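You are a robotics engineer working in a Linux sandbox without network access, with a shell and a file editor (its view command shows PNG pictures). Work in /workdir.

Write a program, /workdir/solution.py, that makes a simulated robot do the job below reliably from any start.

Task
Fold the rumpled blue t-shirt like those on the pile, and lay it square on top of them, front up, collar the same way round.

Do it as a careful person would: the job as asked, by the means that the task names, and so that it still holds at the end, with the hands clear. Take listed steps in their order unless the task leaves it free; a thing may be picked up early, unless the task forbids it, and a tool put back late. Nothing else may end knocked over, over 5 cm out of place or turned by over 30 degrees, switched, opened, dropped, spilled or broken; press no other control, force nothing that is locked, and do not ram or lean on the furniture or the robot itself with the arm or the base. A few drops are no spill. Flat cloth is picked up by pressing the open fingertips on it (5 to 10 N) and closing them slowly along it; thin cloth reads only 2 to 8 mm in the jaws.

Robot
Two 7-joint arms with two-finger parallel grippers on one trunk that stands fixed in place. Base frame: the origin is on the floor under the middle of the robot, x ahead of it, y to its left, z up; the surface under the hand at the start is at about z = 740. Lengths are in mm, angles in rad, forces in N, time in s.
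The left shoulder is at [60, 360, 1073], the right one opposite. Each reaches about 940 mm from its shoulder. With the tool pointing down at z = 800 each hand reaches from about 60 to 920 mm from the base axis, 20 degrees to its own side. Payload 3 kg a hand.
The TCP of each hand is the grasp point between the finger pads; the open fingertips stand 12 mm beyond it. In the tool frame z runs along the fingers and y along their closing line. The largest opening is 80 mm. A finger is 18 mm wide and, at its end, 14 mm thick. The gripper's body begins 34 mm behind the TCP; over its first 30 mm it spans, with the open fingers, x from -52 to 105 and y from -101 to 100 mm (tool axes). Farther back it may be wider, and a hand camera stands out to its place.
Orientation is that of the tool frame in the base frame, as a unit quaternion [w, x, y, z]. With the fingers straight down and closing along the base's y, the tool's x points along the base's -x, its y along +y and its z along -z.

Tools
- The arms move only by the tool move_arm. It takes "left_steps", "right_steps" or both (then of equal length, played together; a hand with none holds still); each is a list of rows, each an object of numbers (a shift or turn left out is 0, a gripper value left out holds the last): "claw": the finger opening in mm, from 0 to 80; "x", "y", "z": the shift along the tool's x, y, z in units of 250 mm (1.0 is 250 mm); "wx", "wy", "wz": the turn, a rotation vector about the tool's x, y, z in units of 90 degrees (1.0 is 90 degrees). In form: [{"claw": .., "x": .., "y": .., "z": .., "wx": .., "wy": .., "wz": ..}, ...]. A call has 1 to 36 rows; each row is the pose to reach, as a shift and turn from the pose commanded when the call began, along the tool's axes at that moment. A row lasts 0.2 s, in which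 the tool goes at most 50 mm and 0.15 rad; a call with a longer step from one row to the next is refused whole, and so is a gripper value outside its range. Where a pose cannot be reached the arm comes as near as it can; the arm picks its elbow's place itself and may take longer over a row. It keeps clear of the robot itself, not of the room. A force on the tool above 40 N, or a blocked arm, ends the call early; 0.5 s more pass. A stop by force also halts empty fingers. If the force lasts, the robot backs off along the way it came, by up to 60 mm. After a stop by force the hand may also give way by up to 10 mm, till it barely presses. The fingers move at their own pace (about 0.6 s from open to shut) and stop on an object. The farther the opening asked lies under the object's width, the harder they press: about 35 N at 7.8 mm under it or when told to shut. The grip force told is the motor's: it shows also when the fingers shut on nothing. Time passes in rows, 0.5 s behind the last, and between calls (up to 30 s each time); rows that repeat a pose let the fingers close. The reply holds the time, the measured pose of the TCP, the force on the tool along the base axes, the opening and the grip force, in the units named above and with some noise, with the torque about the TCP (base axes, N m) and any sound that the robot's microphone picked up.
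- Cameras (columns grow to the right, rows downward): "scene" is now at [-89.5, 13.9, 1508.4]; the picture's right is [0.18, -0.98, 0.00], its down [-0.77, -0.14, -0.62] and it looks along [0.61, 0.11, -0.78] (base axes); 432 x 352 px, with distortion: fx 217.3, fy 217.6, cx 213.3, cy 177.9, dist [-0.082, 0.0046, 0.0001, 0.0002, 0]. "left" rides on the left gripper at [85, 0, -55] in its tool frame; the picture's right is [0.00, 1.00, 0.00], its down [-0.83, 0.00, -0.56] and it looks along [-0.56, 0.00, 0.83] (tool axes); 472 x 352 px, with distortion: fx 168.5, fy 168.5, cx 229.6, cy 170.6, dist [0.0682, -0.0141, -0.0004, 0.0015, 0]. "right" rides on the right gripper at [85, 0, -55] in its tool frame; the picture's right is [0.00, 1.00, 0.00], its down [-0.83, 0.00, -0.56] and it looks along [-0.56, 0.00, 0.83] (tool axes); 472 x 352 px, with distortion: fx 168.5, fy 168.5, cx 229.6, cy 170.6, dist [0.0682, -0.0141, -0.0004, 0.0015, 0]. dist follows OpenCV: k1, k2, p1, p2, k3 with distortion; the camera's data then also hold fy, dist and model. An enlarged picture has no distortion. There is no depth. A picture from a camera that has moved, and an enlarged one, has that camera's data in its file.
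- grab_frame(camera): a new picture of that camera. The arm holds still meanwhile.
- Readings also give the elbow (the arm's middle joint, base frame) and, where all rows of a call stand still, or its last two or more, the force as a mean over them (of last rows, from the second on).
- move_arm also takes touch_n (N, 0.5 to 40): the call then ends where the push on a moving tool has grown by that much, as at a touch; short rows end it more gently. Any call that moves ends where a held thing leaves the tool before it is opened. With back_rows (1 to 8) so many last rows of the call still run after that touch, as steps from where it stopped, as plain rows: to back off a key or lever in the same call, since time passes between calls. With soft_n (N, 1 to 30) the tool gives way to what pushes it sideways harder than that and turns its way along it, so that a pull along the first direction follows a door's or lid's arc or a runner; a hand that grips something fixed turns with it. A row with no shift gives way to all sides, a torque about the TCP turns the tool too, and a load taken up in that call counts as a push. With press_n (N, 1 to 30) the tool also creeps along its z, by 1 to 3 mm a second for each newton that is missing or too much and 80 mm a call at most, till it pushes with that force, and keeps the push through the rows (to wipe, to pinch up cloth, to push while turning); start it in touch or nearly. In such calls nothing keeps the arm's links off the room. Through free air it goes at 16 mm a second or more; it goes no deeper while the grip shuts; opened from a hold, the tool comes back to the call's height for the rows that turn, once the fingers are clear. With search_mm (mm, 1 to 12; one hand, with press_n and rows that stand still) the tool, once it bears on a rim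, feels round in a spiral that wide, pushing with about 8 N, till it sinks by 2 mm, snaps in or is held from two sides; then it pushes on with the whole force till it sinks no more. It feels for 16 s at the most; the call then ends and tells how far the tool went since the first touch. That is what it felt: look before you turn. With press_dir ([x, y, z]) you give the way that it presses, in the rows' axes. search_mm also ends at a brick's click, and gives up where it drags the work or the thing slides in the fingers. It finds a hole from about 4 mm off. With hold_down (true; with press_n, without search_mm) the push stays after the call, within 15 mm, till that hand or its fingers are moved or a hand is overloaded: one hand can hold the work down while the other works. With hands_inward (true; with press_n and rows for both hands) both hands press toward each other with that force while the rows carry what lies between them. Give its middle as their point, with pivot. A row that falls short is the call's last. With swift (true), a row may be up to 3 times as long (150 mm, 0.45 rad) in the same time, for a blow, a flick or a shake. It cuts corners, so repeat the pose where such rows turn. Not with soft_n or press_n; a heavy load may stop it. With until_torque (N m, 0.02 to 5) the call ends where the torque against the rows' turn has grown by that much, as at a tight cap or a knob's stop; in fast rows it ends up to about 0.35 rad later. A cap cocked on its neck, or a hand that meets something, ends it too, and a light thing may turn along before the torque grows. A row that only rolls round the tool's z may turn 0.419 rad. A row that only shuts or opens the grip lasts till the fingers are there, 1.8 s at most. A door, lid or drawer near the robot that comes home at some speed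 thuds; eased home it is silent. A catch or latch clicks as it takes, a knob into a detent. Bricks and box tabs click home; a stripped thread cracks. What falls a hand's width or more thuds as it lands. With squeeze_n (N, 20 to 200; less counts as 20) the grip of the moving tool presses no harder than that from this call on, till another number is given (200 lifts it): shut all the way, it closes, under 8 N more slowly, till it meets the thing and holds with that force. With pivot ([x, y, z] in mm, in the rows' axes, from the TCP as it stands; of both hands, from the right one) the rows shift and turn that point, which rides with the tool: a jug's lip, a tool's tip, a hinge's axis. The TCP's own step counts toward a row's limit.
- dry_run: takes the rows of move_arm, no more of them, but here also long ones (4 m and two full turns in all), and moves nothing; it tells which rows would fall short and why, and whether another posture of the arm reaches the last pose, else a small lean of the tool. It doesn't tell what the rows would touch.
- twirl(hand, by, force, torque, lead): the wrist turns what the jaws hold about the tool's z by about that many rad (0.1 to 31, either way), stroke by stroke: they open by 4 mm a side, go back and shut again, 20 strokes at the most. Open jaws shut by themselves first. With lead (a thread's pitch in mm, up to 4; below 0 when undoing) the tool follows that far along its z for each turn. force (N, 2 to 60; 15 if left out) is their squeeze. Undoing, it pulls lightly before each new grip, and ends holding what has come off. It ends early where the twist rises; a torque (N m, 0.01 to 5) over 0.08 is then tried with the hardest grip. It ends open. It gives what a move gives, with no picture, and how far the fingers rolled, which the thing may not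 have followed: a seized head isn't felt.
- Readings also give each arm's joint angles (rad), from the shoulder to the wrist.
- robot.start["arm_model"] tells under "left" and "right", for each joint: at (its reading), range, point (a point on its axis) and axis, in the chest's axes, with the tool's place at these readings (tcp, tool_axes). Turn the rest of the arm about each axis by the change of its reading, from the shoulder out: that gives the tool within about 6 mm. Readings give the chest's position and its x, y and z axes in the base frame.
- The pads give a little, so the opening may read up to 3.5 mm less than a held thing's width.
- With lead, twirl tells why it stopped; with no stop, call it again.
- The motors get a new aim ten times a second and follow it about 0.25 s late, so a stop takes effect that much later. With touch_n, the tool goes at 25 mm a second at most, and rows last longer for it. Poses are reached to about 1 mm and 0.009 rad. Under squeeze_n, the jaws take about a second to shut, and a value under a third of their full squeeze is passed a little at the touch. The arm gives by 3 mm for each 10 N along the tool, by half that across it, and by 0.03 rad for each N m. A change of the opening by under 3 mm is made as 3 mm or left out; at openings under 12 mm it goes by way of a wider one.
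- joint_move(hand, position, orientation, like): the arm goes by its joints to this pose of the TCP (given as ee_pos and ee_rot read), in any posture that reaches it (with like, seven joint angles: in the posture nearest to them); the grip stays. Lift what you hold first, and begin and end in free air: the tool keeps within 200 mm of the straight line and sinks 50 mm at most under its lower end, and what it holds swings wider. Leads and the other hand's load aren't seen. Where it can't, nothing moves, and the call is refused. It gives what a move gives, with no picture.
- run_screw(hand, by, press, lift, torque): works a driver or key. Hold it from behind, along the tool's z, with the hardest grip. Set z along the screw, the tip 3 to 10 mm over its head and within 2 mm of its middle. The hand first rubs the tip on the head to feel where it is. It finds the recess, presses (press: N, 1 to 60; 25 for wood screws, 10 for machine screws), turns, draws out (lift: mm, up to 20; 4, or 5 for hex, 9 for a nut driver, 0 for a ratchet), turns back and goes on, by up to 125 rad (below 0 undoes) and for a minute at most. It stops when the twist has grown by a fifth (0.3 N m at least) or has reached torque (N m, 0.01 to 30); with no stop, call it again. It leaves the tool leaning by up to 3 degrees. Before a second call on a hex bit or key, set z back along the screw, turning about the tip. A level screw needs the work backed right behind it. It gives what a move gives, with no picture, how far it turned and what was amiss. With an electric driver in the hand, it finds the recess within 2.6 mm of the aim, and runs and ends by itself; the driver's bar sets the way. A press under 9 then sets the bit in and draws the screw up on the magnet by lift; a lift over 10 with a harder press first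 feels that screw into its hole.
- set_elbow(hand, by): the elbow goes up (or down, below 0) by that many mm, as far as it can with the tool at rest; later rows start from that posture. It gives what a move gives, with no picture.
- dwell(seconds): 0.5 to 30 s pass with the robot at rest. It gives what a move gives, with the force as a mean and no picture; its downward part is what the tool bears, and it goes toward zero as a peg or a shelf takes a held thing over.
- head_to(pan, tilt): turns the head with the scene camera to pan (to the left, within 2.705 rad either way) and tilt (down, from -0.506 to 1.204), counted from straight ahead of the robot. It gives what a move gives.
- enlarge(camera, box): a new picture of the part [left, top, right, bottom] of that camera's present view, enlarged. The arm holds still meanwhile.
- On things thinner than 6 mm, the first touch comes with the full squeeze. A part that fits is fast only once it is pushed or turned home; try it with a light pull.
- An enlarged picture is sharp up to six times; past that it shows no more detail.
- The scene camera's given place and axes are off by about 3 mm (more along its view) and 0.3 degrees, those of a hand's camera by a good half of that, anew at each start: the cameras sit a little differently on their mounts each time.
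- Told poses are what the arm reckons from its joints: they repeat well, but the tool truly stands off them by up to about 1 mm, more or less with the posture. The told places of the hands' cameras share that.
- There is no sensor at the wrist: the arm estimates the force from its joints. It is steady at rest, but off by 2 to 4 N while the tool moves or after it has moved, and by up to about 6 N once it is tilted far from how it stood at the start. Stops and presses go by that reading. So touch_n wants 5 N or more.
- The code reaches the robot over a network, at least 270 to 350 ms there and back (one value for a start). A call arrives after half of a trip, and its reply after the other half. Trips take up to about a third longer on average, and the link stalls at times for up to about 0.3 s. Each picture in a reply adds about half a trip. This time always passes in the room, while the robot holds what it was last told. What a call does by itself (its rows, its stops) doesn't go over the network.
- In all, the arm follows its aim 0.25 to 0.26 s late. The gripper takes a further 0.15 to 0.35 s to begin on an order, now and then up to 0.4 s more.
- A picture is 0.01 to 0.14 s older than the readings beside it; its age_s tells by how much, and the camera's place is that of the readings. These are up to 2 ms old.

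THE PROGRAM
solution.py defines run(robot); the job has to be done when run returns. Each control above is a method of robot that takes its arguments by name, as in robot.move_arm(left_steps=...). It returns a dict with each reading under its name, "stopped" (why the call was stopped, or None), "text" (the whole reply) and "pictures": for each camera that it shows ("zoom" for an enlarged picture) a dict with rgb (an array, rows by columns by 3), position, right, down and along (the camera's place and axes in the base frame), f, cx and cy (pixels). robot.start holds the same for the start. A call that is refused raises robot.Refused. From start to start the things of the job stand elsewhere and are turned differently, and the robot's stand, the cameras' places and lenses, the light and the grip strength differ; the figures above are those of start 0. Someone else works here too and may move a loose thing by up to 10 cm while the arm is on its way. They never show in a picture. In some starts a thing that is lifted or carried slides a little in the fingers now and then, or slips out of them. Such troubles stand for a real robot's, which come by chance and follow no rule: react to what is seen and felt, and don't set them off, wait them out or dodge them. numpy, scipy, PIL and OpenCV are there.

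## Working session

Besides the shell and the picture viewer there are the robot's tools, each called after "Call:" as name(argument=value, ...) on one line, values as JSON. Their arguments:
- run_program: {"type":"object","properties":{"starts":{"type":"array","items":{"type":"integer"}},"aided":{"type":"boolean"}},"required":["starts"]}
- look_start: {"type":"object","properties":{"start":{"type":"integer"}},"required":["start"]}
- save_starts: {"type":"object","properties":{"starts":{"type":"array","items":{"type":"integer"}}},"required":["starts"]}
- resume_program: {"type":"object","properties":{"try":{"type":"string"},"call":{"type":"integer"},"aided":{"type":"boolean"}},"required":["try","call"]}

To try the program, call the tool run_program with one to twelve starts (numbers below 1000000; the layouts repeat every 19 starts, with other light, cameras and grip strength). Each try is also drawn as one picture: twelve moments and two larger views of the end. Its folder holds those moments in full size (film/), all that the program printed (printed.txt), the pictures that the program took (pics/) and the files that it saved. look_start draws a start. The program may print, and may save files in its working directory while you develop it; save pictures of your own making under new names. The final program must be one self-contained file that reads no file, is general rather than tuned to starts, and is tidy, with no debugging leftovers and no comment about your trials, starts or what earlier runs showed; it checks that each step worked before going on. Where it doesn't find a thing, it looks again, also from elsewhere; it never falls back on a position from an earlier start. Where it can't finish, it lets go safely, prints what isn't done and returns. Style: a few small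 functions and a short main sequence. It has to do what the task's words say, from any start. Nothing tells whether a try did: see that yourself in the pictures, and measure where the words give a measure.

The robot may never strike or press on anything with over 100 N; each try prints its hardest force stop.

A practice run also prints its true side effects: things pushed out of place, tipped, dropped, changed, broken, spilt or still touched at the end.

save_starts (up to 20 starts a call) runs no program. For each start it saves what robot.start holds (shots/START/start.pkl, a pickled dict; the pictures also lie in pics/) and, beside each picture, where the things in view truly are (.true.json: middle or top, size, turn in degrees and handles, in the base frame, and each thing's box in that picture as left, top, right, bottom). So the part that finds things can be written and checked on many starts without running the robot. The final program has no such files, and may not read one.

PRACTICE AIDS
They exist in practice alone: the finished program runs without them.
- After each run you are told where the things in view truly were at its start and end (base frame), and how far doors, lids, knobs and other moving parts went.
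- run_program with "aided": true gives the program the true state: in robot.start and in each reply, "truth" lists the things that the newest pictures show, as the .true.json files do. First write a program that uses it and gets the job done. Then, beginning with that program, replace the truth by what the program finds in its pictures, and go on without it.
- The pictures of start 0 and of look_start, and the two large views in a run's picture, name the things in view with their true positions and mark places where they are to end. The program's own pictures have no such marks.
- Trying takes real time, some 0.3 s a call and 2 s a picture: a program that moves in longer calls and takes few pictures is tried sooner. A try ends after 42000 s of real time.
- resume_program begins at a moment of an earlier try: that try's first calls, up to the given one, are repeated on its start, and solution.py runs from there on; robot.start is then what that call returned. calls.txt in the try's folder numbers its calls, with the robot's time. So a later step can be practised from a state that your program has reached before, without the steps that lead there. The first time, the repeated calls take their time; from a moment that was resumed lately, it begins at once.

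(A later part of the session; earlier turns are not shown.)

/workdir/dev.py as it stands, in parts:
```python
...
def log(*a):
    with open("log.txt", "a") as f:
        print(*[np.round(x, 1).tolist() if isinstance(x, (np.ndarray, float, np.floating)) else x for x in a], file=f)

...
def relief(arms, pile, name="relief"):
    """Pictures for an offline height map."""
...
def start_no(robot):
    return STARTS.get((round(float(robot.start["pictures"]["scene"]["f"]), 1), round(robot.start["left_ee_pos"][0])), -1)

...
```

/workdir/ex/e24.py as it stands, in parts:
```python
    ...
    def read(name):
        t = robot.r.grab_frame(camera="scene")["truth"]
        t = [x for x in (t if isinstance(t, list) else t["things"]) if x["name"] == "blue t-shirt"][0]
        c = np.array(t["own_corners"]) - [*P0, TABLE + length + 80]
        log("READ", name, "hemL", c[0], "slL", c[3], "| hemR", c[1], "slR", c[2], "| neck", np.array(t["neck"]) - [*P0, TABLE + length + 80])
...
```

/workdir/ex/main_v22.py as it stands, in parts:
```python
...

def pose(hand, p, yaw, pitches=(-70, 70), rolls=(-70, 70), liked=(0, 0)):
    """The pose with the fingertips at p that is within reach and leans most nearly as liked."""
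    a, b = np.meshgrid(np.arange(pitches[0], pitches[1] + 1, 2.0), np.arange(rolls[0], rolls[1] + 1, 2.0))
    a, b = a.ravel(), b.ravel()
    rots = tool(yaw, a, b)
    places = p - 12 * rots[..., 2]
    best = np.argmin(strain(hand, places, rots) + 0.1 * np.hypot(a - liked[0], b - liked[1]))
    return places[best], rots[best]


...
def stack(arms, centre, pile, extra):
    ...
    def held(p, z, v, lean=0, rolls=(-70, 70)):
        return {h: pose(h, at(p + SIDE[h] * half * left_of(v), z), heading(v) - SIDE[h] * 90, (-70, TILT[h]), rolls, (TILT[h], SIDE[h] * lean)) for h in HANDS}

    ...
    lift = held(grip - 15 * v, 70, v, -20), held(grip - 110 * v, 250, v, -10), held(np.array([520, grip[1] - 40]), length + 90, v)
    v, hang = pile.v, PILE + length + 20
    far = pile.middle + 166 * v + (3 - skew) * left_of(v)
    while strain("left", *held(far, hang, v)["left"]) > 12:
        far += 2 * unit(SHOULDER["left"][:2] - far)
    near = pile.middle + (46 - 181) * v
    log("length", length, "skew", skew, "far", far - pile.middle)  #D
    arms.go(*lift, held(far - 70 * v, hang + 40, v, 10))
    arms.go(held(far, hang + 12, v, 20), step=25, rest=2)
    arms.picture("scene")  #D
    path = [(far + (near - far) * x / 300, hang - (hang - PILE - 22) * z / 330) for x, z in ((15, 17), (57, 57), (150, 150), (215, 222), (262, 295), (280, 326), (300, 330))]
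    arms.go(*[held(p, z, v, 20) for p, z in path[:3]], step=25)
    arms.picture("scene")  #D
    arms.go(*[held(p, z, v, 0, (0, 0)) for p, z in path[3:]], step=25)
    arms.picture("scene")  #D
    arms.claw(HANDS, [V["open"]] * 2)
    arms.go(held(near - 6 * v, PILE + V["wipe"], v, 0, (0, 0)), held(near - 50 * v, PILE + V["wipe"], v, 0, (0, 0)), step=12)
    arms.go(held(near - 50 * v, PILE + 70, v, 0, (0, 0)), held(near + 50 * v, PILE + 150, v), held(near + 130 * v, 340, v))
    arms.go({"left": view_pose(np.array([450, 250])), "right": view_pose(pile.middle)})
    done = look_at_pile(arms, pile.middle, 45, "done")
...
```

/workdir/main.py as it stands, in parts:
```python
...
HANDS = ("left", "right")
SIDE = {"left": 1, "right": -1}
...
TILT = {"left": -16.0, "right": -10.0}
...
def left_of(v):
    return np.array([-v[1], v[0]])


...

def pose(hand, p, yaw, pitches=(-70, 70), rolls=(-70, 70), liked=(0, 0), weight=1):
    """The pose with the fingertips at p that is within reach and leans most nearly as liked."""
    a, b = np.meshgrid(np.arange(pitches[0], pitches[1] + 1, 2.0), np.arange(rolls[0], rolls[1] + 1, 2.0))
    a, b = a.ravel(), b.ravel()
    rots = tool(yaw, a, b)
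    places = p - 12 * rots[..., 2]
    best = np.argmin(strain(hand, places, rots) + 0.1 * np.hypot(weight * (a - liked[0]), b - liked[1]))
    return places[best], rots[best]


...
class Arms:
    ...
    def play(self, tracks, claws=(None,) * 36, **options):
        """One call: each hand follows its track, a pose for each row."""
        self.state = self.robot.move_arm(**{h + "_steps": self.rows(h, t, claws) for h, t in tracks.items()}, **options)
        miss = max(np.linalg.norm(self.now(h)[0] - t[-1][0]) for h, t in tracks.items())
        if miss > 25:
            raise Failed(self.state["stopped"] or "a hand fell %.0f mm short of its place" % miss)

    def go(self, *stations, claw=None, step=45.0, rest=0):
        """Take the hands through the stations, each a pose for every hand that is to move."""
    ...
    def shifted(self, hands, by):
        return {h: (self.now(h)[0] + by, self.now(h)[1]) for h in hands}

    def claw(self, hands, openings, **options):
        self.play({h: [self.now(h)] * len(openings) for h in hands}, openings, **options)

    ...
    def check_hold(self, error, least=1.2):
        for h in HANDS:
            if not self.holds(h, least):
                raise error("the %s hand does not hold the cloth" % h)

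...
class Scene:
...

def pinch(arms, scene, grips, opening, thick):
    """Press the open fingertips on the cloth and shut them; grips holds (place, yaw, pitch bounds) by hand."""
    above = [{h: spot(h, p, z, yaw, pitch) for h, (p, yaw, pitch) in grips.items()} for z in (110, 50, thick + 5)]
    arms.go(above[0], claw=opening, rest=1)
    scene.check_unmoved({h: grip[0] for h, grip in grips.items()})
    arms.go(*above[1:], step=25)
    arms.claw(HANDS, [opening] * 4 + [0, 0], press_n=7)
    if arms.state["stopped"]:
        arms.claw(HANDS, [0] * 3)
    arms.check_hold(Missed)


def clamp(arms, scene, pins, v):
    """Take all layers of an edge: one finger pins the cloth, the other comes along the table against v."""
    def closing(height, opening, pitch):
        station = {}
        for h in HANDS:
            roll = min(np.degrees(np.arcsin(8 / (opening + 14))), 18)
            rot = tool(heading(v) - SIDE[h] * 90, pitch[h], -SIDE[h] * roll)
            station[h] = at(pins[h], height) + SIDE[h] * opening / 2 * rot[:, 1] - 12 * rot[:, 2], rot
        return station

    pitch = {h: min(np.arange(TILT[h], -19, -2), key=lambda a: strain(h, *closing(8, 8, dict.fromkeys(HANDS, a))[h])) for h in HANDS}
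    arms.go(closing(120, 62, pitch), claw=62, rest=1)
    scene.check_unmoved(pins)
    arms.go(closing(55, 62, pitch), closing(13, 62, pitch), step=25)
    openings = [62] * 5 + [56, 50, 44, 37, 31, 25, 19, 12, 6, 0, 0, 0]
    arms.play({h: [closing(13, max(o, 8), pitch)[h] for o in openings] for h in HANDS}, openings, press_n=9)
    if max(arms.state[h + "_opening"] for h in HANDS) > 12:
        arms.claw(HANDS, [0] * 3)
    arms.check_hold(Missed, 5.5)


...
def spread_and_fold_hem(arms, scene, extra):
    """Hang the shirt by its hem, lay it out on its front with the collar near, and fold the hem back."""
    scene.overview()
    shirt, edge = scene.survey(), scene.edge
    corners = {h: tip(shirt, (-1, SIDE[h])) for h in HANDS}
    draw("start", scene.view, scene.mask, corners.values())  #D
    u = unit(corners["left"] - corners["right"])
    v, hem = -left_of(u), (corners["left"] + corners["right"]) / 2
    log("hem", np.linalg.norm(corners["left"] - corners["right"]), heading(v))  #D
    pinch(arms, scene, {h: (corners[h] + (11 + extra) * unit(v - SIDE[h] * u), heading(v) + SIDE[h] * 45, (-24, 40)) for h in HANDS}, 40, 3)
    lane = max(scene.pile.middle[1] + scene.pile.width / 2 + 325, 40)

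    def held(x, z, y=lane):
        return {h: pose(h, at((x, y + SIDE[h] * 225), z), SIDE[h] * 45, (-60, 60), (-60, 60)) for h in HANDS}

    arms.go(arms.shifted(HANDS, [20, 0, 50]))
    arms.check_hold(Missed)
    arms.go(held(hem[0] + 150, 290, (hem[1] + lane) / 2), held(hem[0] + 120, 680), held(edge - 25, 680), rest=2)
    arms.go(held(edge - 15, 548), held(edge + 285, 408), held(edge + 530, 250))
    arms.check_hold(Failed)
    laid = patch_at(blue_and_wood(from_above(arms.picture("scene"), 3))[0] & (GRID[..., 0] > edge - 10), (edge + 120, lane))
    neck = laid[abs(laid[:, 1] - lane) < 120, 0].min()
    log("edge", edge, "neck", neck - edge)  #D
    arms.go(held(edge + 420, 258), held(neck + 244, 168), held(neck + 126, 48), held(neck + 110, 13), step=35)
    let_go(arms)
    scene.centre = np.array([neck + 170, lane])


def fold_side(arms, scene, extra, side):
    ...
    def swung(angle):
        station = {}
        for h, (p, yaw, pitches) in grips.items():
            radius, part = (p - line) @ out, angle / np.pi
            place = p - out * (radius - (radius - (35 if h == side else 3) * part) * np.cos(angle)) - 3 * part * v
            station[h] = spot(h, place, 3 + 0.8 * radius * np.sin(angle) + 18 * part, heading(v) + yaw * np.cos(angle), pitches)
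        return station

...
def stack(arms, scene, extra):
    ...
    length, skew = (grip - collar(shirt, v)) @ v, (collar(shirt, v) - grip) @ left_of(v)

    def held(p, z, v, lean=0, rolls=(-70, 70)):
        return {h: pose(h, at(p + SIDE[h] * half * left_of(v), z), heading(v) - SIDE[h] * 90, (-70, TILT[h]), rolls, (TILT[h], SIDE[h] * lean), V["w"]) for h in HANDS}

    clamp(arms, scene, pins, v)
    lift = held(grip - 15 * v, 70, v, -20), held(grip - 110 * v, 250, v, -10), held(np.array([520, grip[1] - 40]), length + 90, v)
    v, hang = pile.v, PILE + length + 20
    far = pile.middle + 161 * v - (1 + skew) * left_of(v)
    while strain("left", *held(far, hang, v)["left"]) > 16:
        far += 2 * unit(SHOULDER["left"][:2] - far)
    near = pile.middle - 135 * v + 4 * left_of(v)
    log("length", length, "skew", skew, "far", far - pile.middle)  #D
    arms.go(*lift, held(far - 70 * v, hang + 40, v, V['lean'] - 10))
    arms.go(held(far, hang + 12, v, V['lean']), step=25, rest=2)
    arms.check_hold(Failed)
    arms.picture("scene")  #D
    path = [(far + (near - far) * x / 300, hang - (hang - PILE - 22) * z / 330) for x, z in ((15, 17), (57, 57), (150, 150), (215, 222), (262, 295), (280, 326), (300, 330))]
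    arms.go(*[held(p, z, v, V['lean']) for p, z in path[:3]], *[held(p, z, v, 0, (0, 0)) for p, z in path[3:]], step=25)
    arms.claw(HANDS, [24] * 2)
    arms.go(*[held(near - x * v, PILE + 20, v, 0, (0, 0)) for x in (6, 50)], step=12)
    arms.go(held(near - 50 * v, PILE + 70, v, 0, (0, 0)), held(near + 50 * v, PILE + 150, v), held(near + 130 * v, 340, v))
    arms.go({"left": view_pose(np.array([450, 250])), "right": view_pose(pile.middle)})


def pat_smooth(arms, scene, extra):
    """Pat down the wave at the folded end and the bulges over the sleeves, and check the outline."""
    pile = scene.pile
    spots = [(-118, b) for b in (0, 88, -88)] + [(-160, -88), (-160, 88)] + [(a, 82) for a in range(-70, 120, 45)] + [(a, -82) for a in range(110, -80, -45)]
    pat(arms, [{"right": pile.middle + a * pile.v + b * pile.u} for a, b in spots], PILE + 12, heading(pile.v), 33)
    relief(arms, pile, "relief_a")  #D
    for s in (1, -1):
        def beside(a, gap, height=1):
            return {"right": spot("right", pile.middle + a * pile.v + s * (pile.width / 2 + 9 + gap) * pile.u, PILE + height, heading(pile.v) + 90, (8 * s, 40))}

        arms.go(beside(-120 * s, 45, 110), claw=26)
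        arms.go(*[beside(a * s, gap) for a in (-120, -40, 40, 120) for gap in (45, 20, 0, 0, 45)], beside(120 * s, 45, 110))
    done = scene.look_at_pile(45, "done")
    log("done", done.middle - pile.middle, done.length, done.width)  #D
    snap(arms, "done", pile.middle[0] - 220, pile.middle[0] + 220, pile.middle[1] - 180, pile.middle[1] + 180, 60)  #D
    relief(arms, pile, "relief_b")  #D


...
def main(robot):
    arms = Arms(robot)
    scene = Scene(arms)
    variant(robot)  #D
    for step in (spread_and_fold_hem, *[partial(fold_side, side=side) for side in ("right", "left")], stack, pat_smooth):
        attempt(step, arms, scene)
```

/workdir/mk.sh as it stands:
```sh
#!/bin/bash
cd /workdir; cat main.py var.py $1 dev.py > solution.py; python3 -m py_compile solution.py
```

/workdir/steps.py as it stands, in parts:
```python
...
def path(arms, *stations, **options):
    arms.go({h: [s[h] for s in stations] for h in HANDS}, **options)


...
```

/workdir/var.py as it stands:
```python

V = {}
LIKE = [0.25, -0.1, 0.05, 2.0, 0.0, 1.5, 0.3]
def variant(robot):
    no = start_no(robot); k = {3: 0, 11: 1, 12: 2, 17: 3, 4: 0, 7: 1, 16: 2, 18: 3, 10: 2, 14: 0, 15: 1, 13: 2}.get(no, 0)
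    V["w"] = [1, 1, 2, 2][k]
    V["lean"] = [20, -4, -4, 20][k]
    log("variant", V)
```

View /workdir/tmp/relief.png

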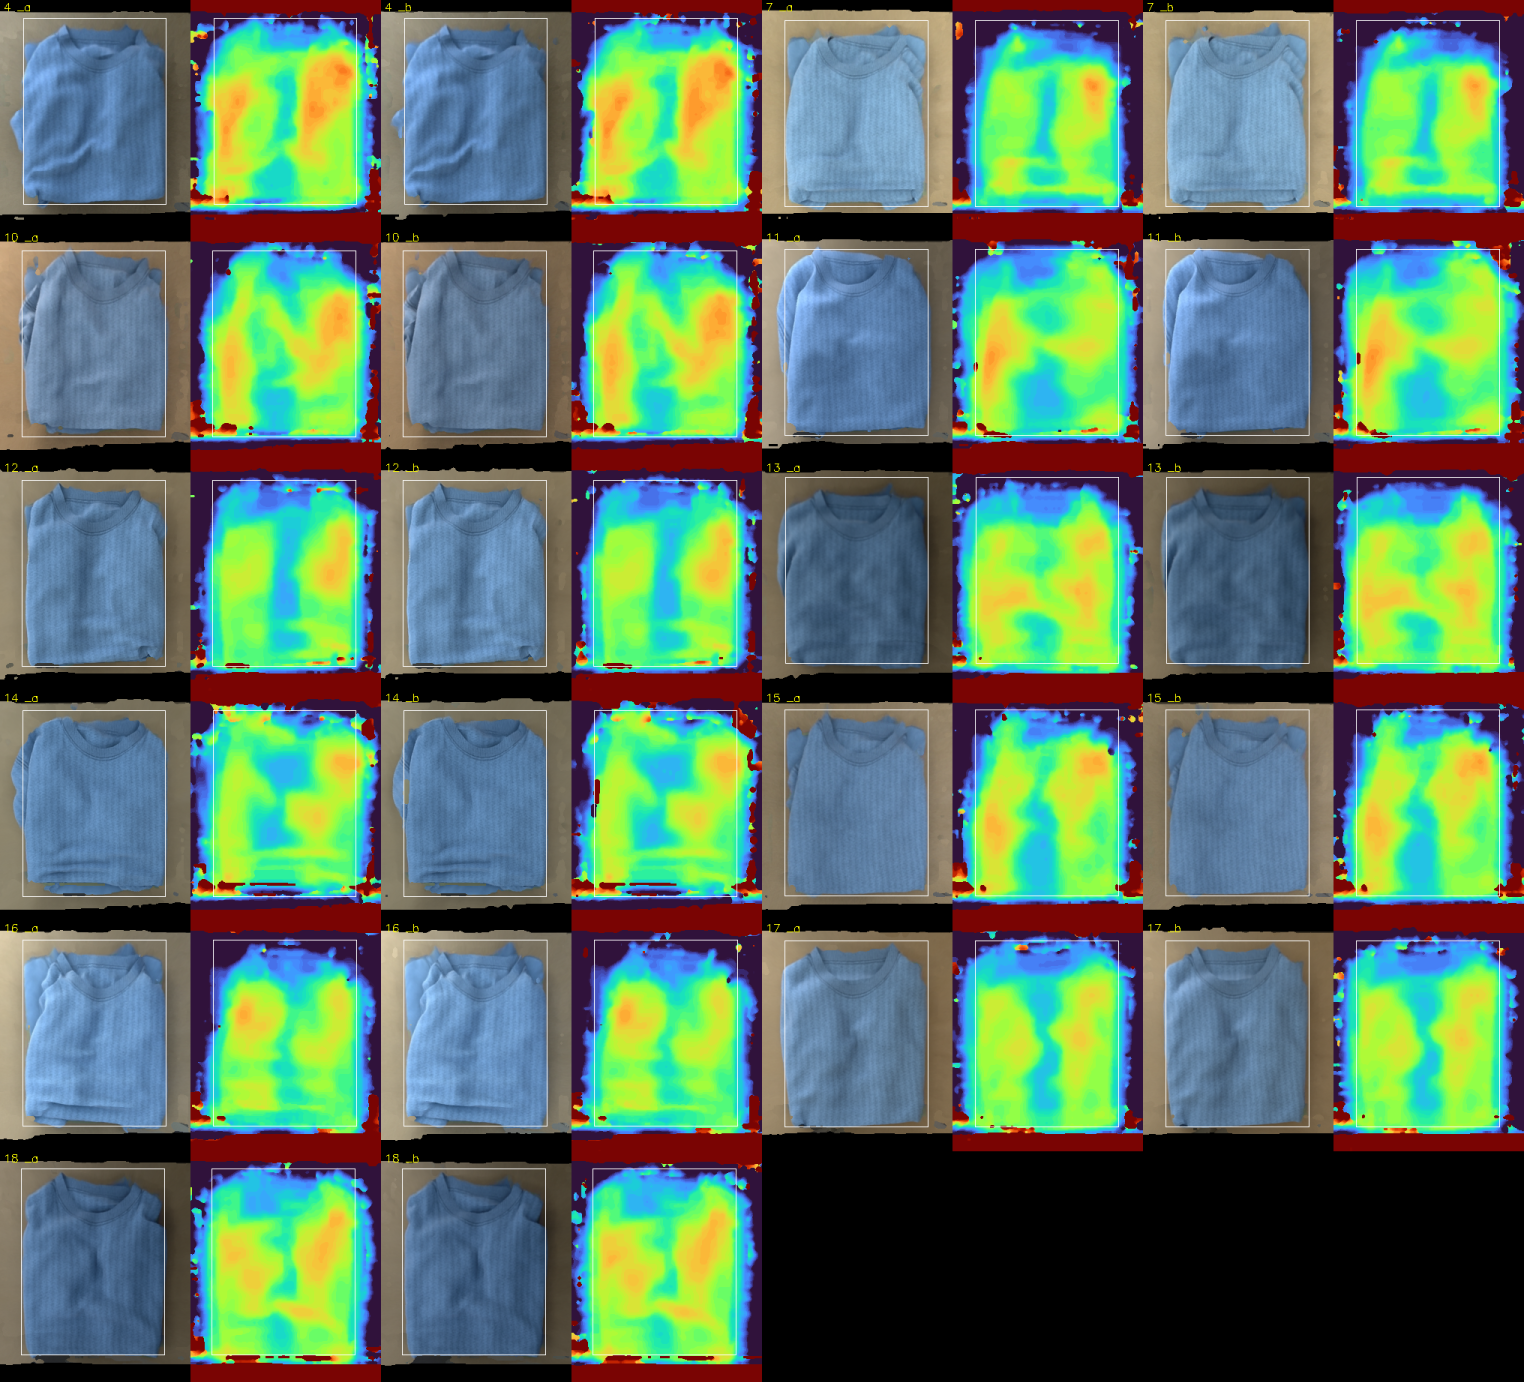

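```bash
cd /workdir && grep -E '^#(8|9|10|11) ' runs/028_start3/log.txt | cut -c1-420; grep -l "passed its limit" runs/*/log.txt | while read f; do echo $f; grep -B1 -m1 "passed its limit" $f | sed -e 's/ q\[[^]]*\]//g' | cut -c1-230; done | tail -30; for r in runs/02[278]*; do grep -m1 -E ' o[0-9]\.[0-9] ' $r/log.txt | sed -e 's/ q\[[^]]*\]//g' | cut -d' ' -f4-9; done | column -c 200
```

```text
#9 move_arm t=11.6/13 l[329,236,762] F-0.2 o40.0 q[0.4,0.2,0.1,2.8,1.0,0.2,0.3] r[309,-180,762] F0.5 o40.0 q[0.4,0.3,0.3,2.8,1.1,0.1,0.5]
#10 move_arm t=14.2/52 l[329,235,758] F8.1 o3.5 q[0.4,0.3,0.1,2.8,1.0,0.2,0.3] r[308,-179,756] F2.1 o3.5 q[0.4,0.3,0.4,2.8,1.1,0.1,0.4]
#11 move_arm t=15.1/70 l[328,235,759] F2.8 o3.5 q[0.4,0.3,0.1,2.8,1.0,0.2,0.3] r[307,-179,756] F0.8 o3.5 q[0.4,0.3,0.4,2.8,1.1,0.1,0.4] stops so far: 1, the hardest at 50 N | stopped in row 1 (right hand): the force on the tool passed its limit at 50 N (the readings are from after the stop); the commanded pose is now the measured one
runs/008_start7/log.txt
#9 move_arm t=15.6/131 l[312, 227, 758] F[1.5, -2.0, 2.5] o3.8 r[342, -182, 754] F[-0.4, 0.9, 10.6] o3.8
#10 move_arm t=16.5/148 l[312, 227, 757] F[-0.1, 1.3, 7.4] o3.6 r[342, -181, 756] F[-0.4, -1.4, 0.6] o3.8 stops so far: 1, the hardest at 46 N | stopped in row 1 (left hand): the force on the tool passed its limit at 46 N (the rea
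runs/010_start7/log.txt
#1 move_arm t=15.6/54 l[312,227,758] F2.5 o3.8 r[342,-182,754] F10.6 o3.8
#2 move_arm t=16.5/62 l[312,227,757] F7.4 o3.6 r[342,-182,755] F0.6 o3.8 stops so far: 1, the hardest at 46 N | stopped in row 1 (left hand): the force on the tool passed its limit at 46 N (the readings are from after the stop); t
runs/012_start1/log.txt
   truth {centre: [437, -337, 796], corners: [[303, -208, 785], [296, -463, 779], [630, -419, 782], [635, -264, 784]], top_z: 835, own_corners: [[503, -291, 795], [525, -394, 800], [512, -352, 786], [512, -342, 790]], lies_open: 0
#58 move_arm t=115.7/1265 l[304,-233,806] F1.9 o43.7 r[309,-452,810] F7.2 o36.1 stops so far: 1, the hardest at 50 N | stopped in row 1 (right hand): the force on the tool passed its limit at 50 N (the readings are from after the 
runs/028_start3/log.txt
#10 move_arm t=14.2/52 l[329,235,758] F8.1 o3.5 r[308,-179,756] F2.1 o3.5
#11 move_arm t=15.1/70 l[328,235,759] F2.8 o3.5 r[307,-179,756] F0.8 o3.5 stops so far: 1, the hardest at 50 N | stopped in row 1 (right hand): the force on the tool passed its limit at 50 N (the readings are from after the stop);bash: column: command not found
```

```bash
cd /workdir && python3 - <<'EOF'
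s=open('main.py').read()
def rep(a,b):
    global s
    assert s.count(a)==1,(s.count(a),a); s=s.replace(a,b)
rep("(35 if h == side else 3)","(35 if h == side else V['short'])")
rep("far = pile.middle + 161 * v - (1 + skew) * left_of(v)","far = pile.middle + 168 * v + (3 - skew) * left_of(v)")
rep("held(far - 70 * v, hang + 40, v, V['lean'] - 10))","held(far - 70 * v, hang + 40, v, 10), step=V['step'])")
rep("held(far, hang + 12, v, V['lean'])","held(far, hang + 12, v, 20)")
rep("held(p, z, v, V['lean']) for p, z in path[:3]","held(p, z, v, 20) for p, z in path[:3]")
rep('''(TILT[h], SIDE[h] * lean), V["w"])''','''(TILT[h], SIDE[h] * lean))''')
rep("np.hypot(weight * (a - liked[0]), b - liked[1]))","np.hypot(a - liked[0], b - liked[1]))")
rep("liked=(0, 0), weight=1):","liked=(0, 0)):")
rep('''for side in ("right", "left")]''','''for side in HANDS]''')
rep('''        arms.claw(HANDS, [0] * 3)
    arms.check_hold(Missed)
''','''        arms.claw(HANDS, [0] * 3)
    lift_off(arms)
    arms.check_hold(Missed)
''')
rep('''    arms.check_hold(Missed, 5.5)
''','''    lift_off(arms)
    arms.check_hold(Missed, 5.5)
''')
rep('''    arms.go(arms.shifted(HANDS, [20, 0, 50]))
    arms.check_hold(Missed)
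    arms.go(held(hem[0] + 150''','''    arms.go(arms.shifted(HANDS, [20, 0, 40]), held(hem[0] + 150''')
rep('''def pinch(arms, scene''','''def lift_off(arms):
    """Ease the fingertips straight up off the table."""
    for _ in range(3):
        arms.play({h: [arms.shifted([h], [0, 0, z])[h] for z in (1, 3, 6, 12)] for h in HANDS})
        if not arms.state["stopped"]:
            return


def pinch(arms, scene''')
rep('''    relief(arms, pile, "relief_a")  #D
''','')
open('main.py','w').write(s)
open('var.py','w').write('''
V = {}
LIKE = [0.25, -0.1, 0.05, 2.0, 0.0, 1.5, 0.3]
def variant(robot):
    no = start_no(robot); k = (no // 19 - 1) % 4
    V["step"] = [45, 24, 45, 24][k]
    V["short"] = [12, 12, 22, 22][k]
    log("variant", V)
''')
EOF
./mk.sh
```

```text
(no output)
```

Call:
run_program(starts=[20,39,58,77,22,41,60,79,24,43,62,81], aided=true)

```text
start 20: the program ran to its end; ended at 232 s after 100 calls; force stops 0; side effects: none; picture: runs/029_start20/film.png
truly, at the start (base frame, mm): blue t-shirt middle [539.0, 136.0, 751.0], its own corners (two of the hem, then the upper outer ends) [[289.0, 362.0, 742.0], [300.0, -79.0, 741.0], [681.0, -120.0, 762.0], [679.0, 371.0, 741.0]], the middle of its top edge [697.0, 125.0, 742.0], 55% lying open; folded blue t-shirt middle [474.0, -334.0, 769.0], turned -89.0 degrees; folded blue t-shirt middle [491.0, -329.0, 749.0], turned -91.0 degrees
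truly, at the end (base frame, mm): blue t-shirt middle [428.0, -323.0, 791.0], its own corners (two of the hem, then the upper outer ends) [[490.0, -259.0, 784.0], [511.0, -393.0, 804.0], [498.0, -333.0, 785.0], [462.0, -306.0, 789.0]], the middle of its top edge [618.0, -315.0, 781.0], 29% lying open; folded blue t-shirt middle [474.0, -334.0, 769.0], turned -89.0 degrees; folded blue t-shirt middle [491.0, -329.0, 749.0], turned -91.0 degrees

start 39: the program ran to its end; ended at 230 s after 101 calls; force stops 0; side effects: none; picture: runs/029_start39/film.png
truly, at the start (base frame, mm): blue t-shirt middle [539.0, 136.0, 751.0], its own corners (two of the hem, then the upper outer ends) [[289.0, 362.0, 742.0], [300.0, -79.0, 741.0], [681.0, -120.0, 762.0], [679.0, 371.0, 741.0]], the middle of its top edge [697.0, 125.0, 742.0], 55% lying open; folded blue t-shirt middle [474.0, -334.0, 769.0], turned -89.0 degrees; folded blue t-shirt middle [491.0, -329.0, 749.0], turned -91.0 degrees
truly, at the end (base frame, mm): blue t-shirt middle [453.0, -323.0, 791.0], its own corners (two of the hem, then the upper outer ends) [[498.0, -256.0, 785.0], [519.0, -389.0, 792.0], [470.0, -352.0, 788.0], [503.0, -308.0, 780.0]], the middle of its top edge [635.0, -307.0, 783.0], 28% lying open; folded blue t-shirt middle [474.0, -334.0, 769.0], turned -89.0 degrees; folded blue t-shirt middle [491.0, -329.0, 749.0], turned -91.0 degrees

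start 58: the program ran to its end; ended at 210 s after 100 calls; force stops 0; side effects: none; picture: runs/029_start58/film.png
truly, at the start (base frame, mm): blue t-shirt middle [539.0, 136.0, 751.0], its own corners (two of the hem, then the upper outer ends) [[289.0, 362.0, 742.0], [300.0, -79.0, 741.0], [681.0, -120.0, 762.0], [679.0, 371.0, 741.0]], the middle of its top edge [697.0, 125.0, 742.0], 55% lying open; folded blue t-shirt middle [474.0, -334.0, 769.0], turned -89.0 degrees; folded blue t-shirt middle [491.0, -329.0, 749.0], turned -91.0 degrees
truly, at the end (base frame, mm): blue t-shirt middle [460.0, -332.0, 792.0], its own corners (two of the hem, then the upper outer ends) [[525.0, -285.0, 786.0], [554.0, -395.0, 780.0], [492.0, -378.0, 780.0], [511.0, -324.0, 780.0]], the middle of its top edge [639.0, -311.0, 781.0], 27% lying open; folded blue t-shirt middle [474.0, -334.0, 769.0], turned -89.0 degrees; folded blue t-shirt middle [491.0, -329.0, 749.0], turned -91.0 degrees

start 77: the program ran to its end; ended at 217 s after 101 calls; force stops 0; side effects: none; picture: runs/029_start77/film.png
truly, at the start (base frame, mm): blue t-shirt middle [539.0, 136.0, 751.0], its own corners (two of the hem, then the upper outer ends) [[289.0, 362.0, 742.0], [300.0, -79.0, 741.0], [681.0, -120.0, 762.0], [679.0, 371.0, 741.0]], the middle of its top edge [697.0, 125.0, 742.0], 55% lying open; folded blue t-shirt middle [474.0, -334.0, 769.0], turned -89.0 degrees; folded blue t-shirt middle [491.0, -329.0, 749.0], turned -91.0 degrees
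truly, at the end (base frame, mm): blue t-shirt middle [455.0, -338.0, 792.0], its own corners (two of the hem, then the upper outer ends) [[519.0, -276.0, 794.0], [513.0, -398.0, 797.0], [491.0, -340.0, 780.0], [530.0, -311.0, 786.0]], the middle of its top edge [642.0, -345.0, 781.0], 28% lying open; folded blue t-shirt middle [474.0, -334.0, 769.0], turned -89.0 degrees; folded blue t-shirt middle [491.0, -329.0, 749.0], turned -91.0 degrees

start 22: the program ran to its end; ended at 238 s after 102 calls; force stops 0; side effects: none; picture: runs/029_start22/film.png
truly, at the start (base frame, mm): blue t-shirt middle [563.0, 4.0, 751.0], its own corners (two of the hem, then the upper outer ends) [[337.0, 253.0, 742.0], [305.0, -187.0, 741.0], [681.0, -265.0, 763.0], [726.0, 224.0, 741.0]], the middle of its top edge [720.0, -23.0, 742.0], 56% lying open; folded blue t-shirt middle [474.0, -484.0, 769.0], turned -89.0 degrees; folded blue t-shirt middle [491.0, -479.0, 749.0], turned -91.0 degrees
truly, at the end (base frame, mm): blue t-shirt middle [449.0, -483.0, 792.0], its own corners (two of the hem, then the upper outer ends) [[498.0, -426.0, 788.0], [542.0, -533.0, 793.0], [502.0, -565.0, 780.0], [493.0, -467.0, 780.0]], the middle of its top edge [646.0, -481.0, 781.0], 28% lying open; folded blue t-shirt middle [474.0, -484.0, 769.0], turned -89.0 degrees; folded blue t-shirt middle [491.0, -479.0, 749.0], turned -91.0 degrees

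start 41: the program ran to its end; ended at 221 s after 101 calls; force stops 0; side effects: none; picture: runs/029_start41/film.png
truly, at the start (base frame, mm): blue t-shirt middle [563.0, 4.0, 751.0], its own corners (two of the hem, then the upper outer ends) [[337.0, 253.0, 742.0], [305.0, -187.0, 741.0], [681.0, -265.0, 763.0], [726.0, 224.0, 741.0]], the middle of its top edge [720.0, -23.0, 742.0], 56% lying open; folded blue t-shirt middle [474.0, -484.0, 769.0], turned -89.0 degrees; folded blue t-shirt middle [491.0, -479.0, 749.0], turned -91.0 degrees
truly, at the end (base frame, mm): blue t-shirt middle [453.0, -485.0, 792.0], its own corners (two of the hem, then the upper outer ends) [[509.0, -442.0, 781.0], [547.0, -534.0, 792.0], [487.0, -559.0, 780.0], [446.0, -456.0, 788.0]], the middle of its top edge [645.0, -490.0, 781.0], 28% lying open; folded blue t-shirt middle [474.0, -484.0, 769.0], turned -89.0 degrees; folded blue t-shirt middle [491.0, -479.0, 749.0], turned -91.0 degrees

start 60: the program ran to its end; ended at 260 s after 113 calls; force stops 0; side effects: none; picture: runs/029_start60/film.png
truly, at the start (base frame, mm): blue t-shirt middle [563.0, 4.0, 751.0], its own corners (two of the hem, then the upper outer ends) [[337.0, 253.0, 742.0], [305.0, -187.0, 741.0], [681.0, -265.0, 763.0], [726.0, 224.0, 741.0]], the middle of its top edge [720.0, -23.0, 742.0], 56% lying open; folded blue t-shirt middle [474.0, -484.0, 769.0], turned -89.0 degrees; folded blue t-shirt middle [491.0, -479.0, 749.0], turned -91.0 degrees
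truly, at the end (base frame, mm): blue t-shirt middle [454.0, -491.0, 792.0], its own corners (two of the hem, then the upper outer ends) [[535.0, -459.0, 781.0], [546.0, -547.0, 781.0], [474.0, -517.0, 783.0], [498.0, -443.0, 780.0]], the middle of its top edge [642.0, -493.0, 781.0], 27% lying open; folded blue t-shirt middle [474.0, -484.0, 769.0], turned -89.0 degrees; folded blue t-shirt middle [491.0, -479.0, 749.0], turned -91.0 degrees

start 79: the program ran to its end; ended at 224 s after 101 calls; force stops 0; side effects: none; picture: runs/029_start79/film.png
truly, at the start (base frame, mm): blue t-shirt middle [563.0, 4.0, 751.0], its own corners (two of the hem, then the upper outer ends) [[337.0, 253.0, 742.0], [305.0, -187.0, 741.0], [681.0, -265.0, 763.0], [726.0, 224.0, 741.0]], the middle of its top edge [720.0, -23.0, 742.0], 56% lying open; folded blue t-shirt middle [474.0, -484.0, 769.0], turned -89.0 degrees; folded blue t-shirt middle [491.0, -479.0, 749.0], turned -91.0 degrees
truly, at the end (base frame, mm): blue t-shirt middle [446.0, -486.0, 792.0], its own corners (two of the hem, then the upper outer ends) [[507.0, -446.0, 781.0], [526.0, -553.0, 781.0], [472.0, -518.0, 780.0], [467.0, -464.0, 789.0]], the middle of its top edge [641.0, -486.0, 781.0], 28% lying open; folded blue t-shirt middle [474.0, -484.0, 769.0], turned -89.0 degrees; folded blue t-shirt middle [491.0, -479.0, 749.0], turned -91.0 degrees

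start 24: the program ran to its end; ended at 228 s after 99 calls; force stops 0; side effects: none; picture: runs/029_start24/film.png
truly, at the start (base frame, mm): blue t-shirt middle [536.0, 43.0, 751.0], its own corners (two of the hem, then the upper outer ends) [[287.0, 271.0, 742.0], [296.0, -171.0, 741.0], [677.0, -214.0, 763.0], [678.0, 277.0, 741.0]], the middle of its top edge [694.0, 31.0, 742.0], 56% lying open; folded blue t-shirt middle [474.0, -434.0, 769.0], turned -89.0 degrees; folded blue t-shirt middle [491.0, -429.0, 749.0], turned -91.0 degrees
truly, at the end (base frame, mm): blue t-shirt middle [453.0, -428.0, 792.0], its own corners (two of the hem, then the upper outer ends) [[484.0, -370.0, 781.0], [550.0, -506.0, 797.0], [499.0, -474.0, 780.0], [457.0, -389.0, 780.0]], the middle of its top edge [632.0, -423.0, 781.0], 29% lying open; folded blue t-shirt middle [474.0, -434.0, 769.0], turned -89.0 degrees; folded blue t-shirt middle [491.0, -429.0, 749.0], turned -91.0 degrees

start 43: the program ran to its end; ended at 73 s after 35 calls; force stops 0; side effects: none; picture: runs/029_start43/film.png
truly, at the start (base frame, mm): blue t-shirt middle [536.0, 43.0, 751.0], its own corners (two of the hem, then the upper outer ends) [[287.0, 271.0, 742.0], [296.0, -171.0, 741.0], [677.0, -214.0, 763.0], [678.0, 277.0, 741.0]], the middle of its top edge [694.0, 31.0, 742.0], 56% lying open; folded blue t-shirt middle [474.0, -434.0, 769.0], turned -89.0 degrees; folded blue t-shirt middle [491.0, -429.0, 749.0], turned -91.0 degrees
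truly, at the end (base frame, mm): blue t-shirt middle [486.0, 9.0, 750.0], its own corners (two of the hem, then the upper outer ends) [[420.0, 102.0, 757.0], [384.0, -195.0, 749.0], [405.0, -274.0, 745.0], [396.0, 64.0, 759.0]], the middle of its top edge [296.0, 43.0, 742.0], 43% lying open
EXC ValueError('zero-size array to reduction operation maximum which has no identity')

start 62: the program ran to its end; ended at 88 s after 45 calls; force stops 1, the hardest at 40 N; side effects: none; picture: runs/029_start62/film.png
truly, at the start (base frame, mm): blue t-shirt middle [536.0, 43.0, 751.0], its own corners (two of the hem, then the upper outer ends) [[287.0, 271.0, 742.0], [296.0, -171.0, 741.0], [677.0, -214.0, 763.0], [678.0, 277.0, 741.0]], the middle of its top edge [694.0, 31.0, 742.0], 56% lying open; folded blue t-shirt middle [474.0, -434.0, 769.0], turned -89.0 degrees; folded blue t-shirt middle [491.0, -429.0, 749.0], turned -91.0 degrees
truly, at the end (base frame, mm): blue t-shirt middle [487.0, 3.0, 749.0], its own corners (two of the hem, then the upper outer ends) [[432.0, 95.0, 752.0], [397.0, -199.0, 753.0], [401.0, -269.0, 747.0], [386.0, 75.0, 776.0]], the middle of its top edge [298.0, 32.0, 742.0], 44% lying open; folded blue t-shirt middle [472.0, -438.0, 769.0], turned -86.0 degrees; folded blue t-shirt middle [491.0, -429.0, 749.0], turned -91.0 degrees
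EXC Failed('a hand fell 475 mm short of its place')

start 81: the program ran to its end; ended at 222 s after 100 calls; force stops 0; side effects: none; picture: runs/029_start81/film.png
truly, at the start (base frame, mm): blue t-shirt middle [536.0, 43.0, 751.0], its own corners (two of the hem, then the upper outer ends) [[287.0, 271.0, 742.0], [296.0, -171.0, 741.0], [677.0, -214.0, 763.0], [678.0, 277.0, 741.0]], the middle of its top edge [694.0, 31.0, 742.0], 56% lying open; folded blue t-shirt middle [474.0, -434.0, 769.0], turned -89.0 degrees; folded blue t-shirt middle [491.0, -429.0, 749.0], turned -91.0 degrees
truly, at the end (base frame, mm): blue t-shirt middle [451.0, -435.0, 792.0], its own corners (two of the hem, then the upper outer ends) [[494.0, -360.0, 782.0], [540.0, -502.0, 784.0], [497.0, -435.0, 787.0], [474.0, -390.0, 780.0]], the middle of its top edge [637.0, -440.0, 781.0], 28% lying open; folded blue t-shirt middle [474.0, -434.0, 769.0], turned -89.0 degrees; folded blue t-shirt middle [491.0, -429.0, 749.0], turned -91.0 degrees
```

```bash
cd /workdir && python3 sum.py 029 | cut -c1-250; python3 relief.py 029 3 1 | sed 's/ steep//'
```

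```text
20: step:45,short:12 P 372 292 277 edges [[141,142,144,142,139],[-143,-146,-148,-148,-141]] o8.4/7.3 skew 2.2 far [168.0,3.6] done [-21.3, 9.4] 377.5 296.4 
     necks [642,-330,799][618,-315,781] sleeves [498,-333,785][462,-306,789] top_z: 816
22: step:45,short:12 P 382 283 266 edges [[142,142,143,141,138],[-134,-136,-139,-139,-132]] o6.8/7.3 skew -2.7 far [167.9,8.7] done [1.6, 6.4] 365.8 291.4 
     necks [676,-487,799][646,-481,781] sleeves [502,-565,780][493,-467,780] top_z: 814
24: step:45,short:12 P 368 290 281 edges [[145,144,146,145,141],[-139,-142,-144,-143,-141]] o7.9/7.2 skew 0.1 far [167.9,5.8] done [-0.3, 5.4] 367.4 305.1 
     necks [654,-420,788][632,-423,781] sleeves [499,-474,780][457,-389,780] top_z: 818
39: step:24,short:12 P 375 304 292 edges [[160,158,161,159,156],[-139,-139,-142,-143,-141]] o7.8/6.8 skew -7.6 far [167.7,14.4] done [-1.3, 13.8] 360.4 304.8 
     necks [647,-305,786][635,-307,783] sleeves [470,-352,788][503,-308,780] top_z: 815
41: step:24,short:12 P 378 284 264 edges [[143,145,144,140,137],[-133,-135,-138,-138,-131]] o7.0/6.8 skew -2.7 far [167.8,10.1] done [1.2, 4.6] 366.0 306.0 
     necks [663,-485,805][645,-490,781] sleeves [487,-559,780][446,-456,788] top_z: 816
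43: step:24,short:12
58: step:45,short:22 P 366 294 273 edges [[144,143,139,133,127],[-144,-148,-151,-151,-147]] o6.2/6.4 skew 9.7 far [168.1,-2.8] done [5.6, 5.7] 366.8 297.0 
     necks [658,-315,787][639,-311,781] sleeves [492,-378,780][511,-324,780] top_z: 818
60: step:45,short:22 P 376 303 278 edges [[147,149,152,152,149],[-145,-147,-148,-143,-133]] !!MISSED the left hand does not hold the cloth P 377 303 278 edges [[146,144,146,144,142],[-150,-154,-154,-150,-140]] o6.3/8.6 skew -1.4 far [167.9,7.3] done 
     necks [655,-495,790][642,-493,781] sleeves [474,-517,783][498,-443,780] top_z: 816
62: step:45,short:22 !!stopped in row 5 (left hand): the force on the tool passed its limit at 40 N (the readings !!MISSED the left hand does not hold the cloth !!stopped"] or "a hand fell %.0f mm short of its place" % miss) !!<run_path>.Failed: a ha
77: step:24,short:22 P 368 294 273 edges [[138,139,138,138,130],[-153,-152,-152,-151,-144]] o8.3/7.1 skew 5.4 far [168.0,0.5] done [-3.8, -3.7] 373.5 300.9 
     necks [654,-341,781][642,-345,781] sleeves [491,-340,780][530,-311,786] top_z: 817
79: step:24,short:22 P 376 286 262 edges [[142,140,138,134,130],[-140,-144,-144,-140,-136]] o8.4/7.6 skew 2.5 far [167.9,4.8] done [-8.5, -1.3] 381.7 299.5 
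     necks [649,-483,805][641,-486,781] sleeves [472,-518,780][467,-464,789] top_z: 817
81: step:24,short:22 P 377 303 285 edges [[146,146,148,143,139],[-152,-152,-155,-155,-151]] o7.6/6.3 skew 6.2 far [168.0,0.6] done [-2.5, 3.5] 354.9 312.9 
     necks [641,-443,797][637,-440,781] sleeves [497,-435,787][474,-390,780] top_z: 821
20 far-21 near+12 L+9 R-5 | h 21 sd 6.4 max 35 8% | L 146 147 150 149 149 146 102 | R 135 136 135 135 133 135 112
22 far-11 near-4 L+3 R-8 | h 23 sd 6.7 max 35 6% | L 134 140 143 146 144 138 119 | R 132 132 135 133 135 132 121
24 far-14 near+5 L+8 R-1 | h 25 sd 6.6 max 36 6% | L 136 143 148 149 151 146 113 | R 137 140 142 142 137 130 113
39 far-17 near-1 L+20 R-1 | h 23 sd 7.3 max 36 7% | L 149 155 158 157 161 161 146 | R 140 140 134 127 127 122  92
41 far-3 near-9 L+8 R+3 | h 25 sd 7.4 max 36 6% | L 121 133 140 149 149 139 133 | R 130 137 142 145 146 143 133
58 far-7 near-7 L+7 R-7 | h 24 sd 6.1 max 36 8% | L 129 140 146 149 149 147 134 | R 120 136 135 135 132 132 123
60 far+0 near-0 L-5 R+7 | h 25 sd 7.4 max 38 9% | L 129 137 137 132 134 137 125 | R 135 144 150 148 147 145 139
77 far-7 near+7 L+0 R+8 | h 24 sd 5.6 max 35 9% | L 124 136 137 137 142 142 115 | R 139 143 146 148 148 143 128
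79 far-9 near+4 L-1 R-2 | h 26 sd 8.6 max 41 6% | L 130 135 139 141 142 136 118 | R 138 138 140 138 141 132 123
81 far-12 near-6 L+7 R+5 | h 25 sd 7.8 max 42 14% | L 131 141 144 144 147 138 107 | R 141 145 148 144 145 145 127
```

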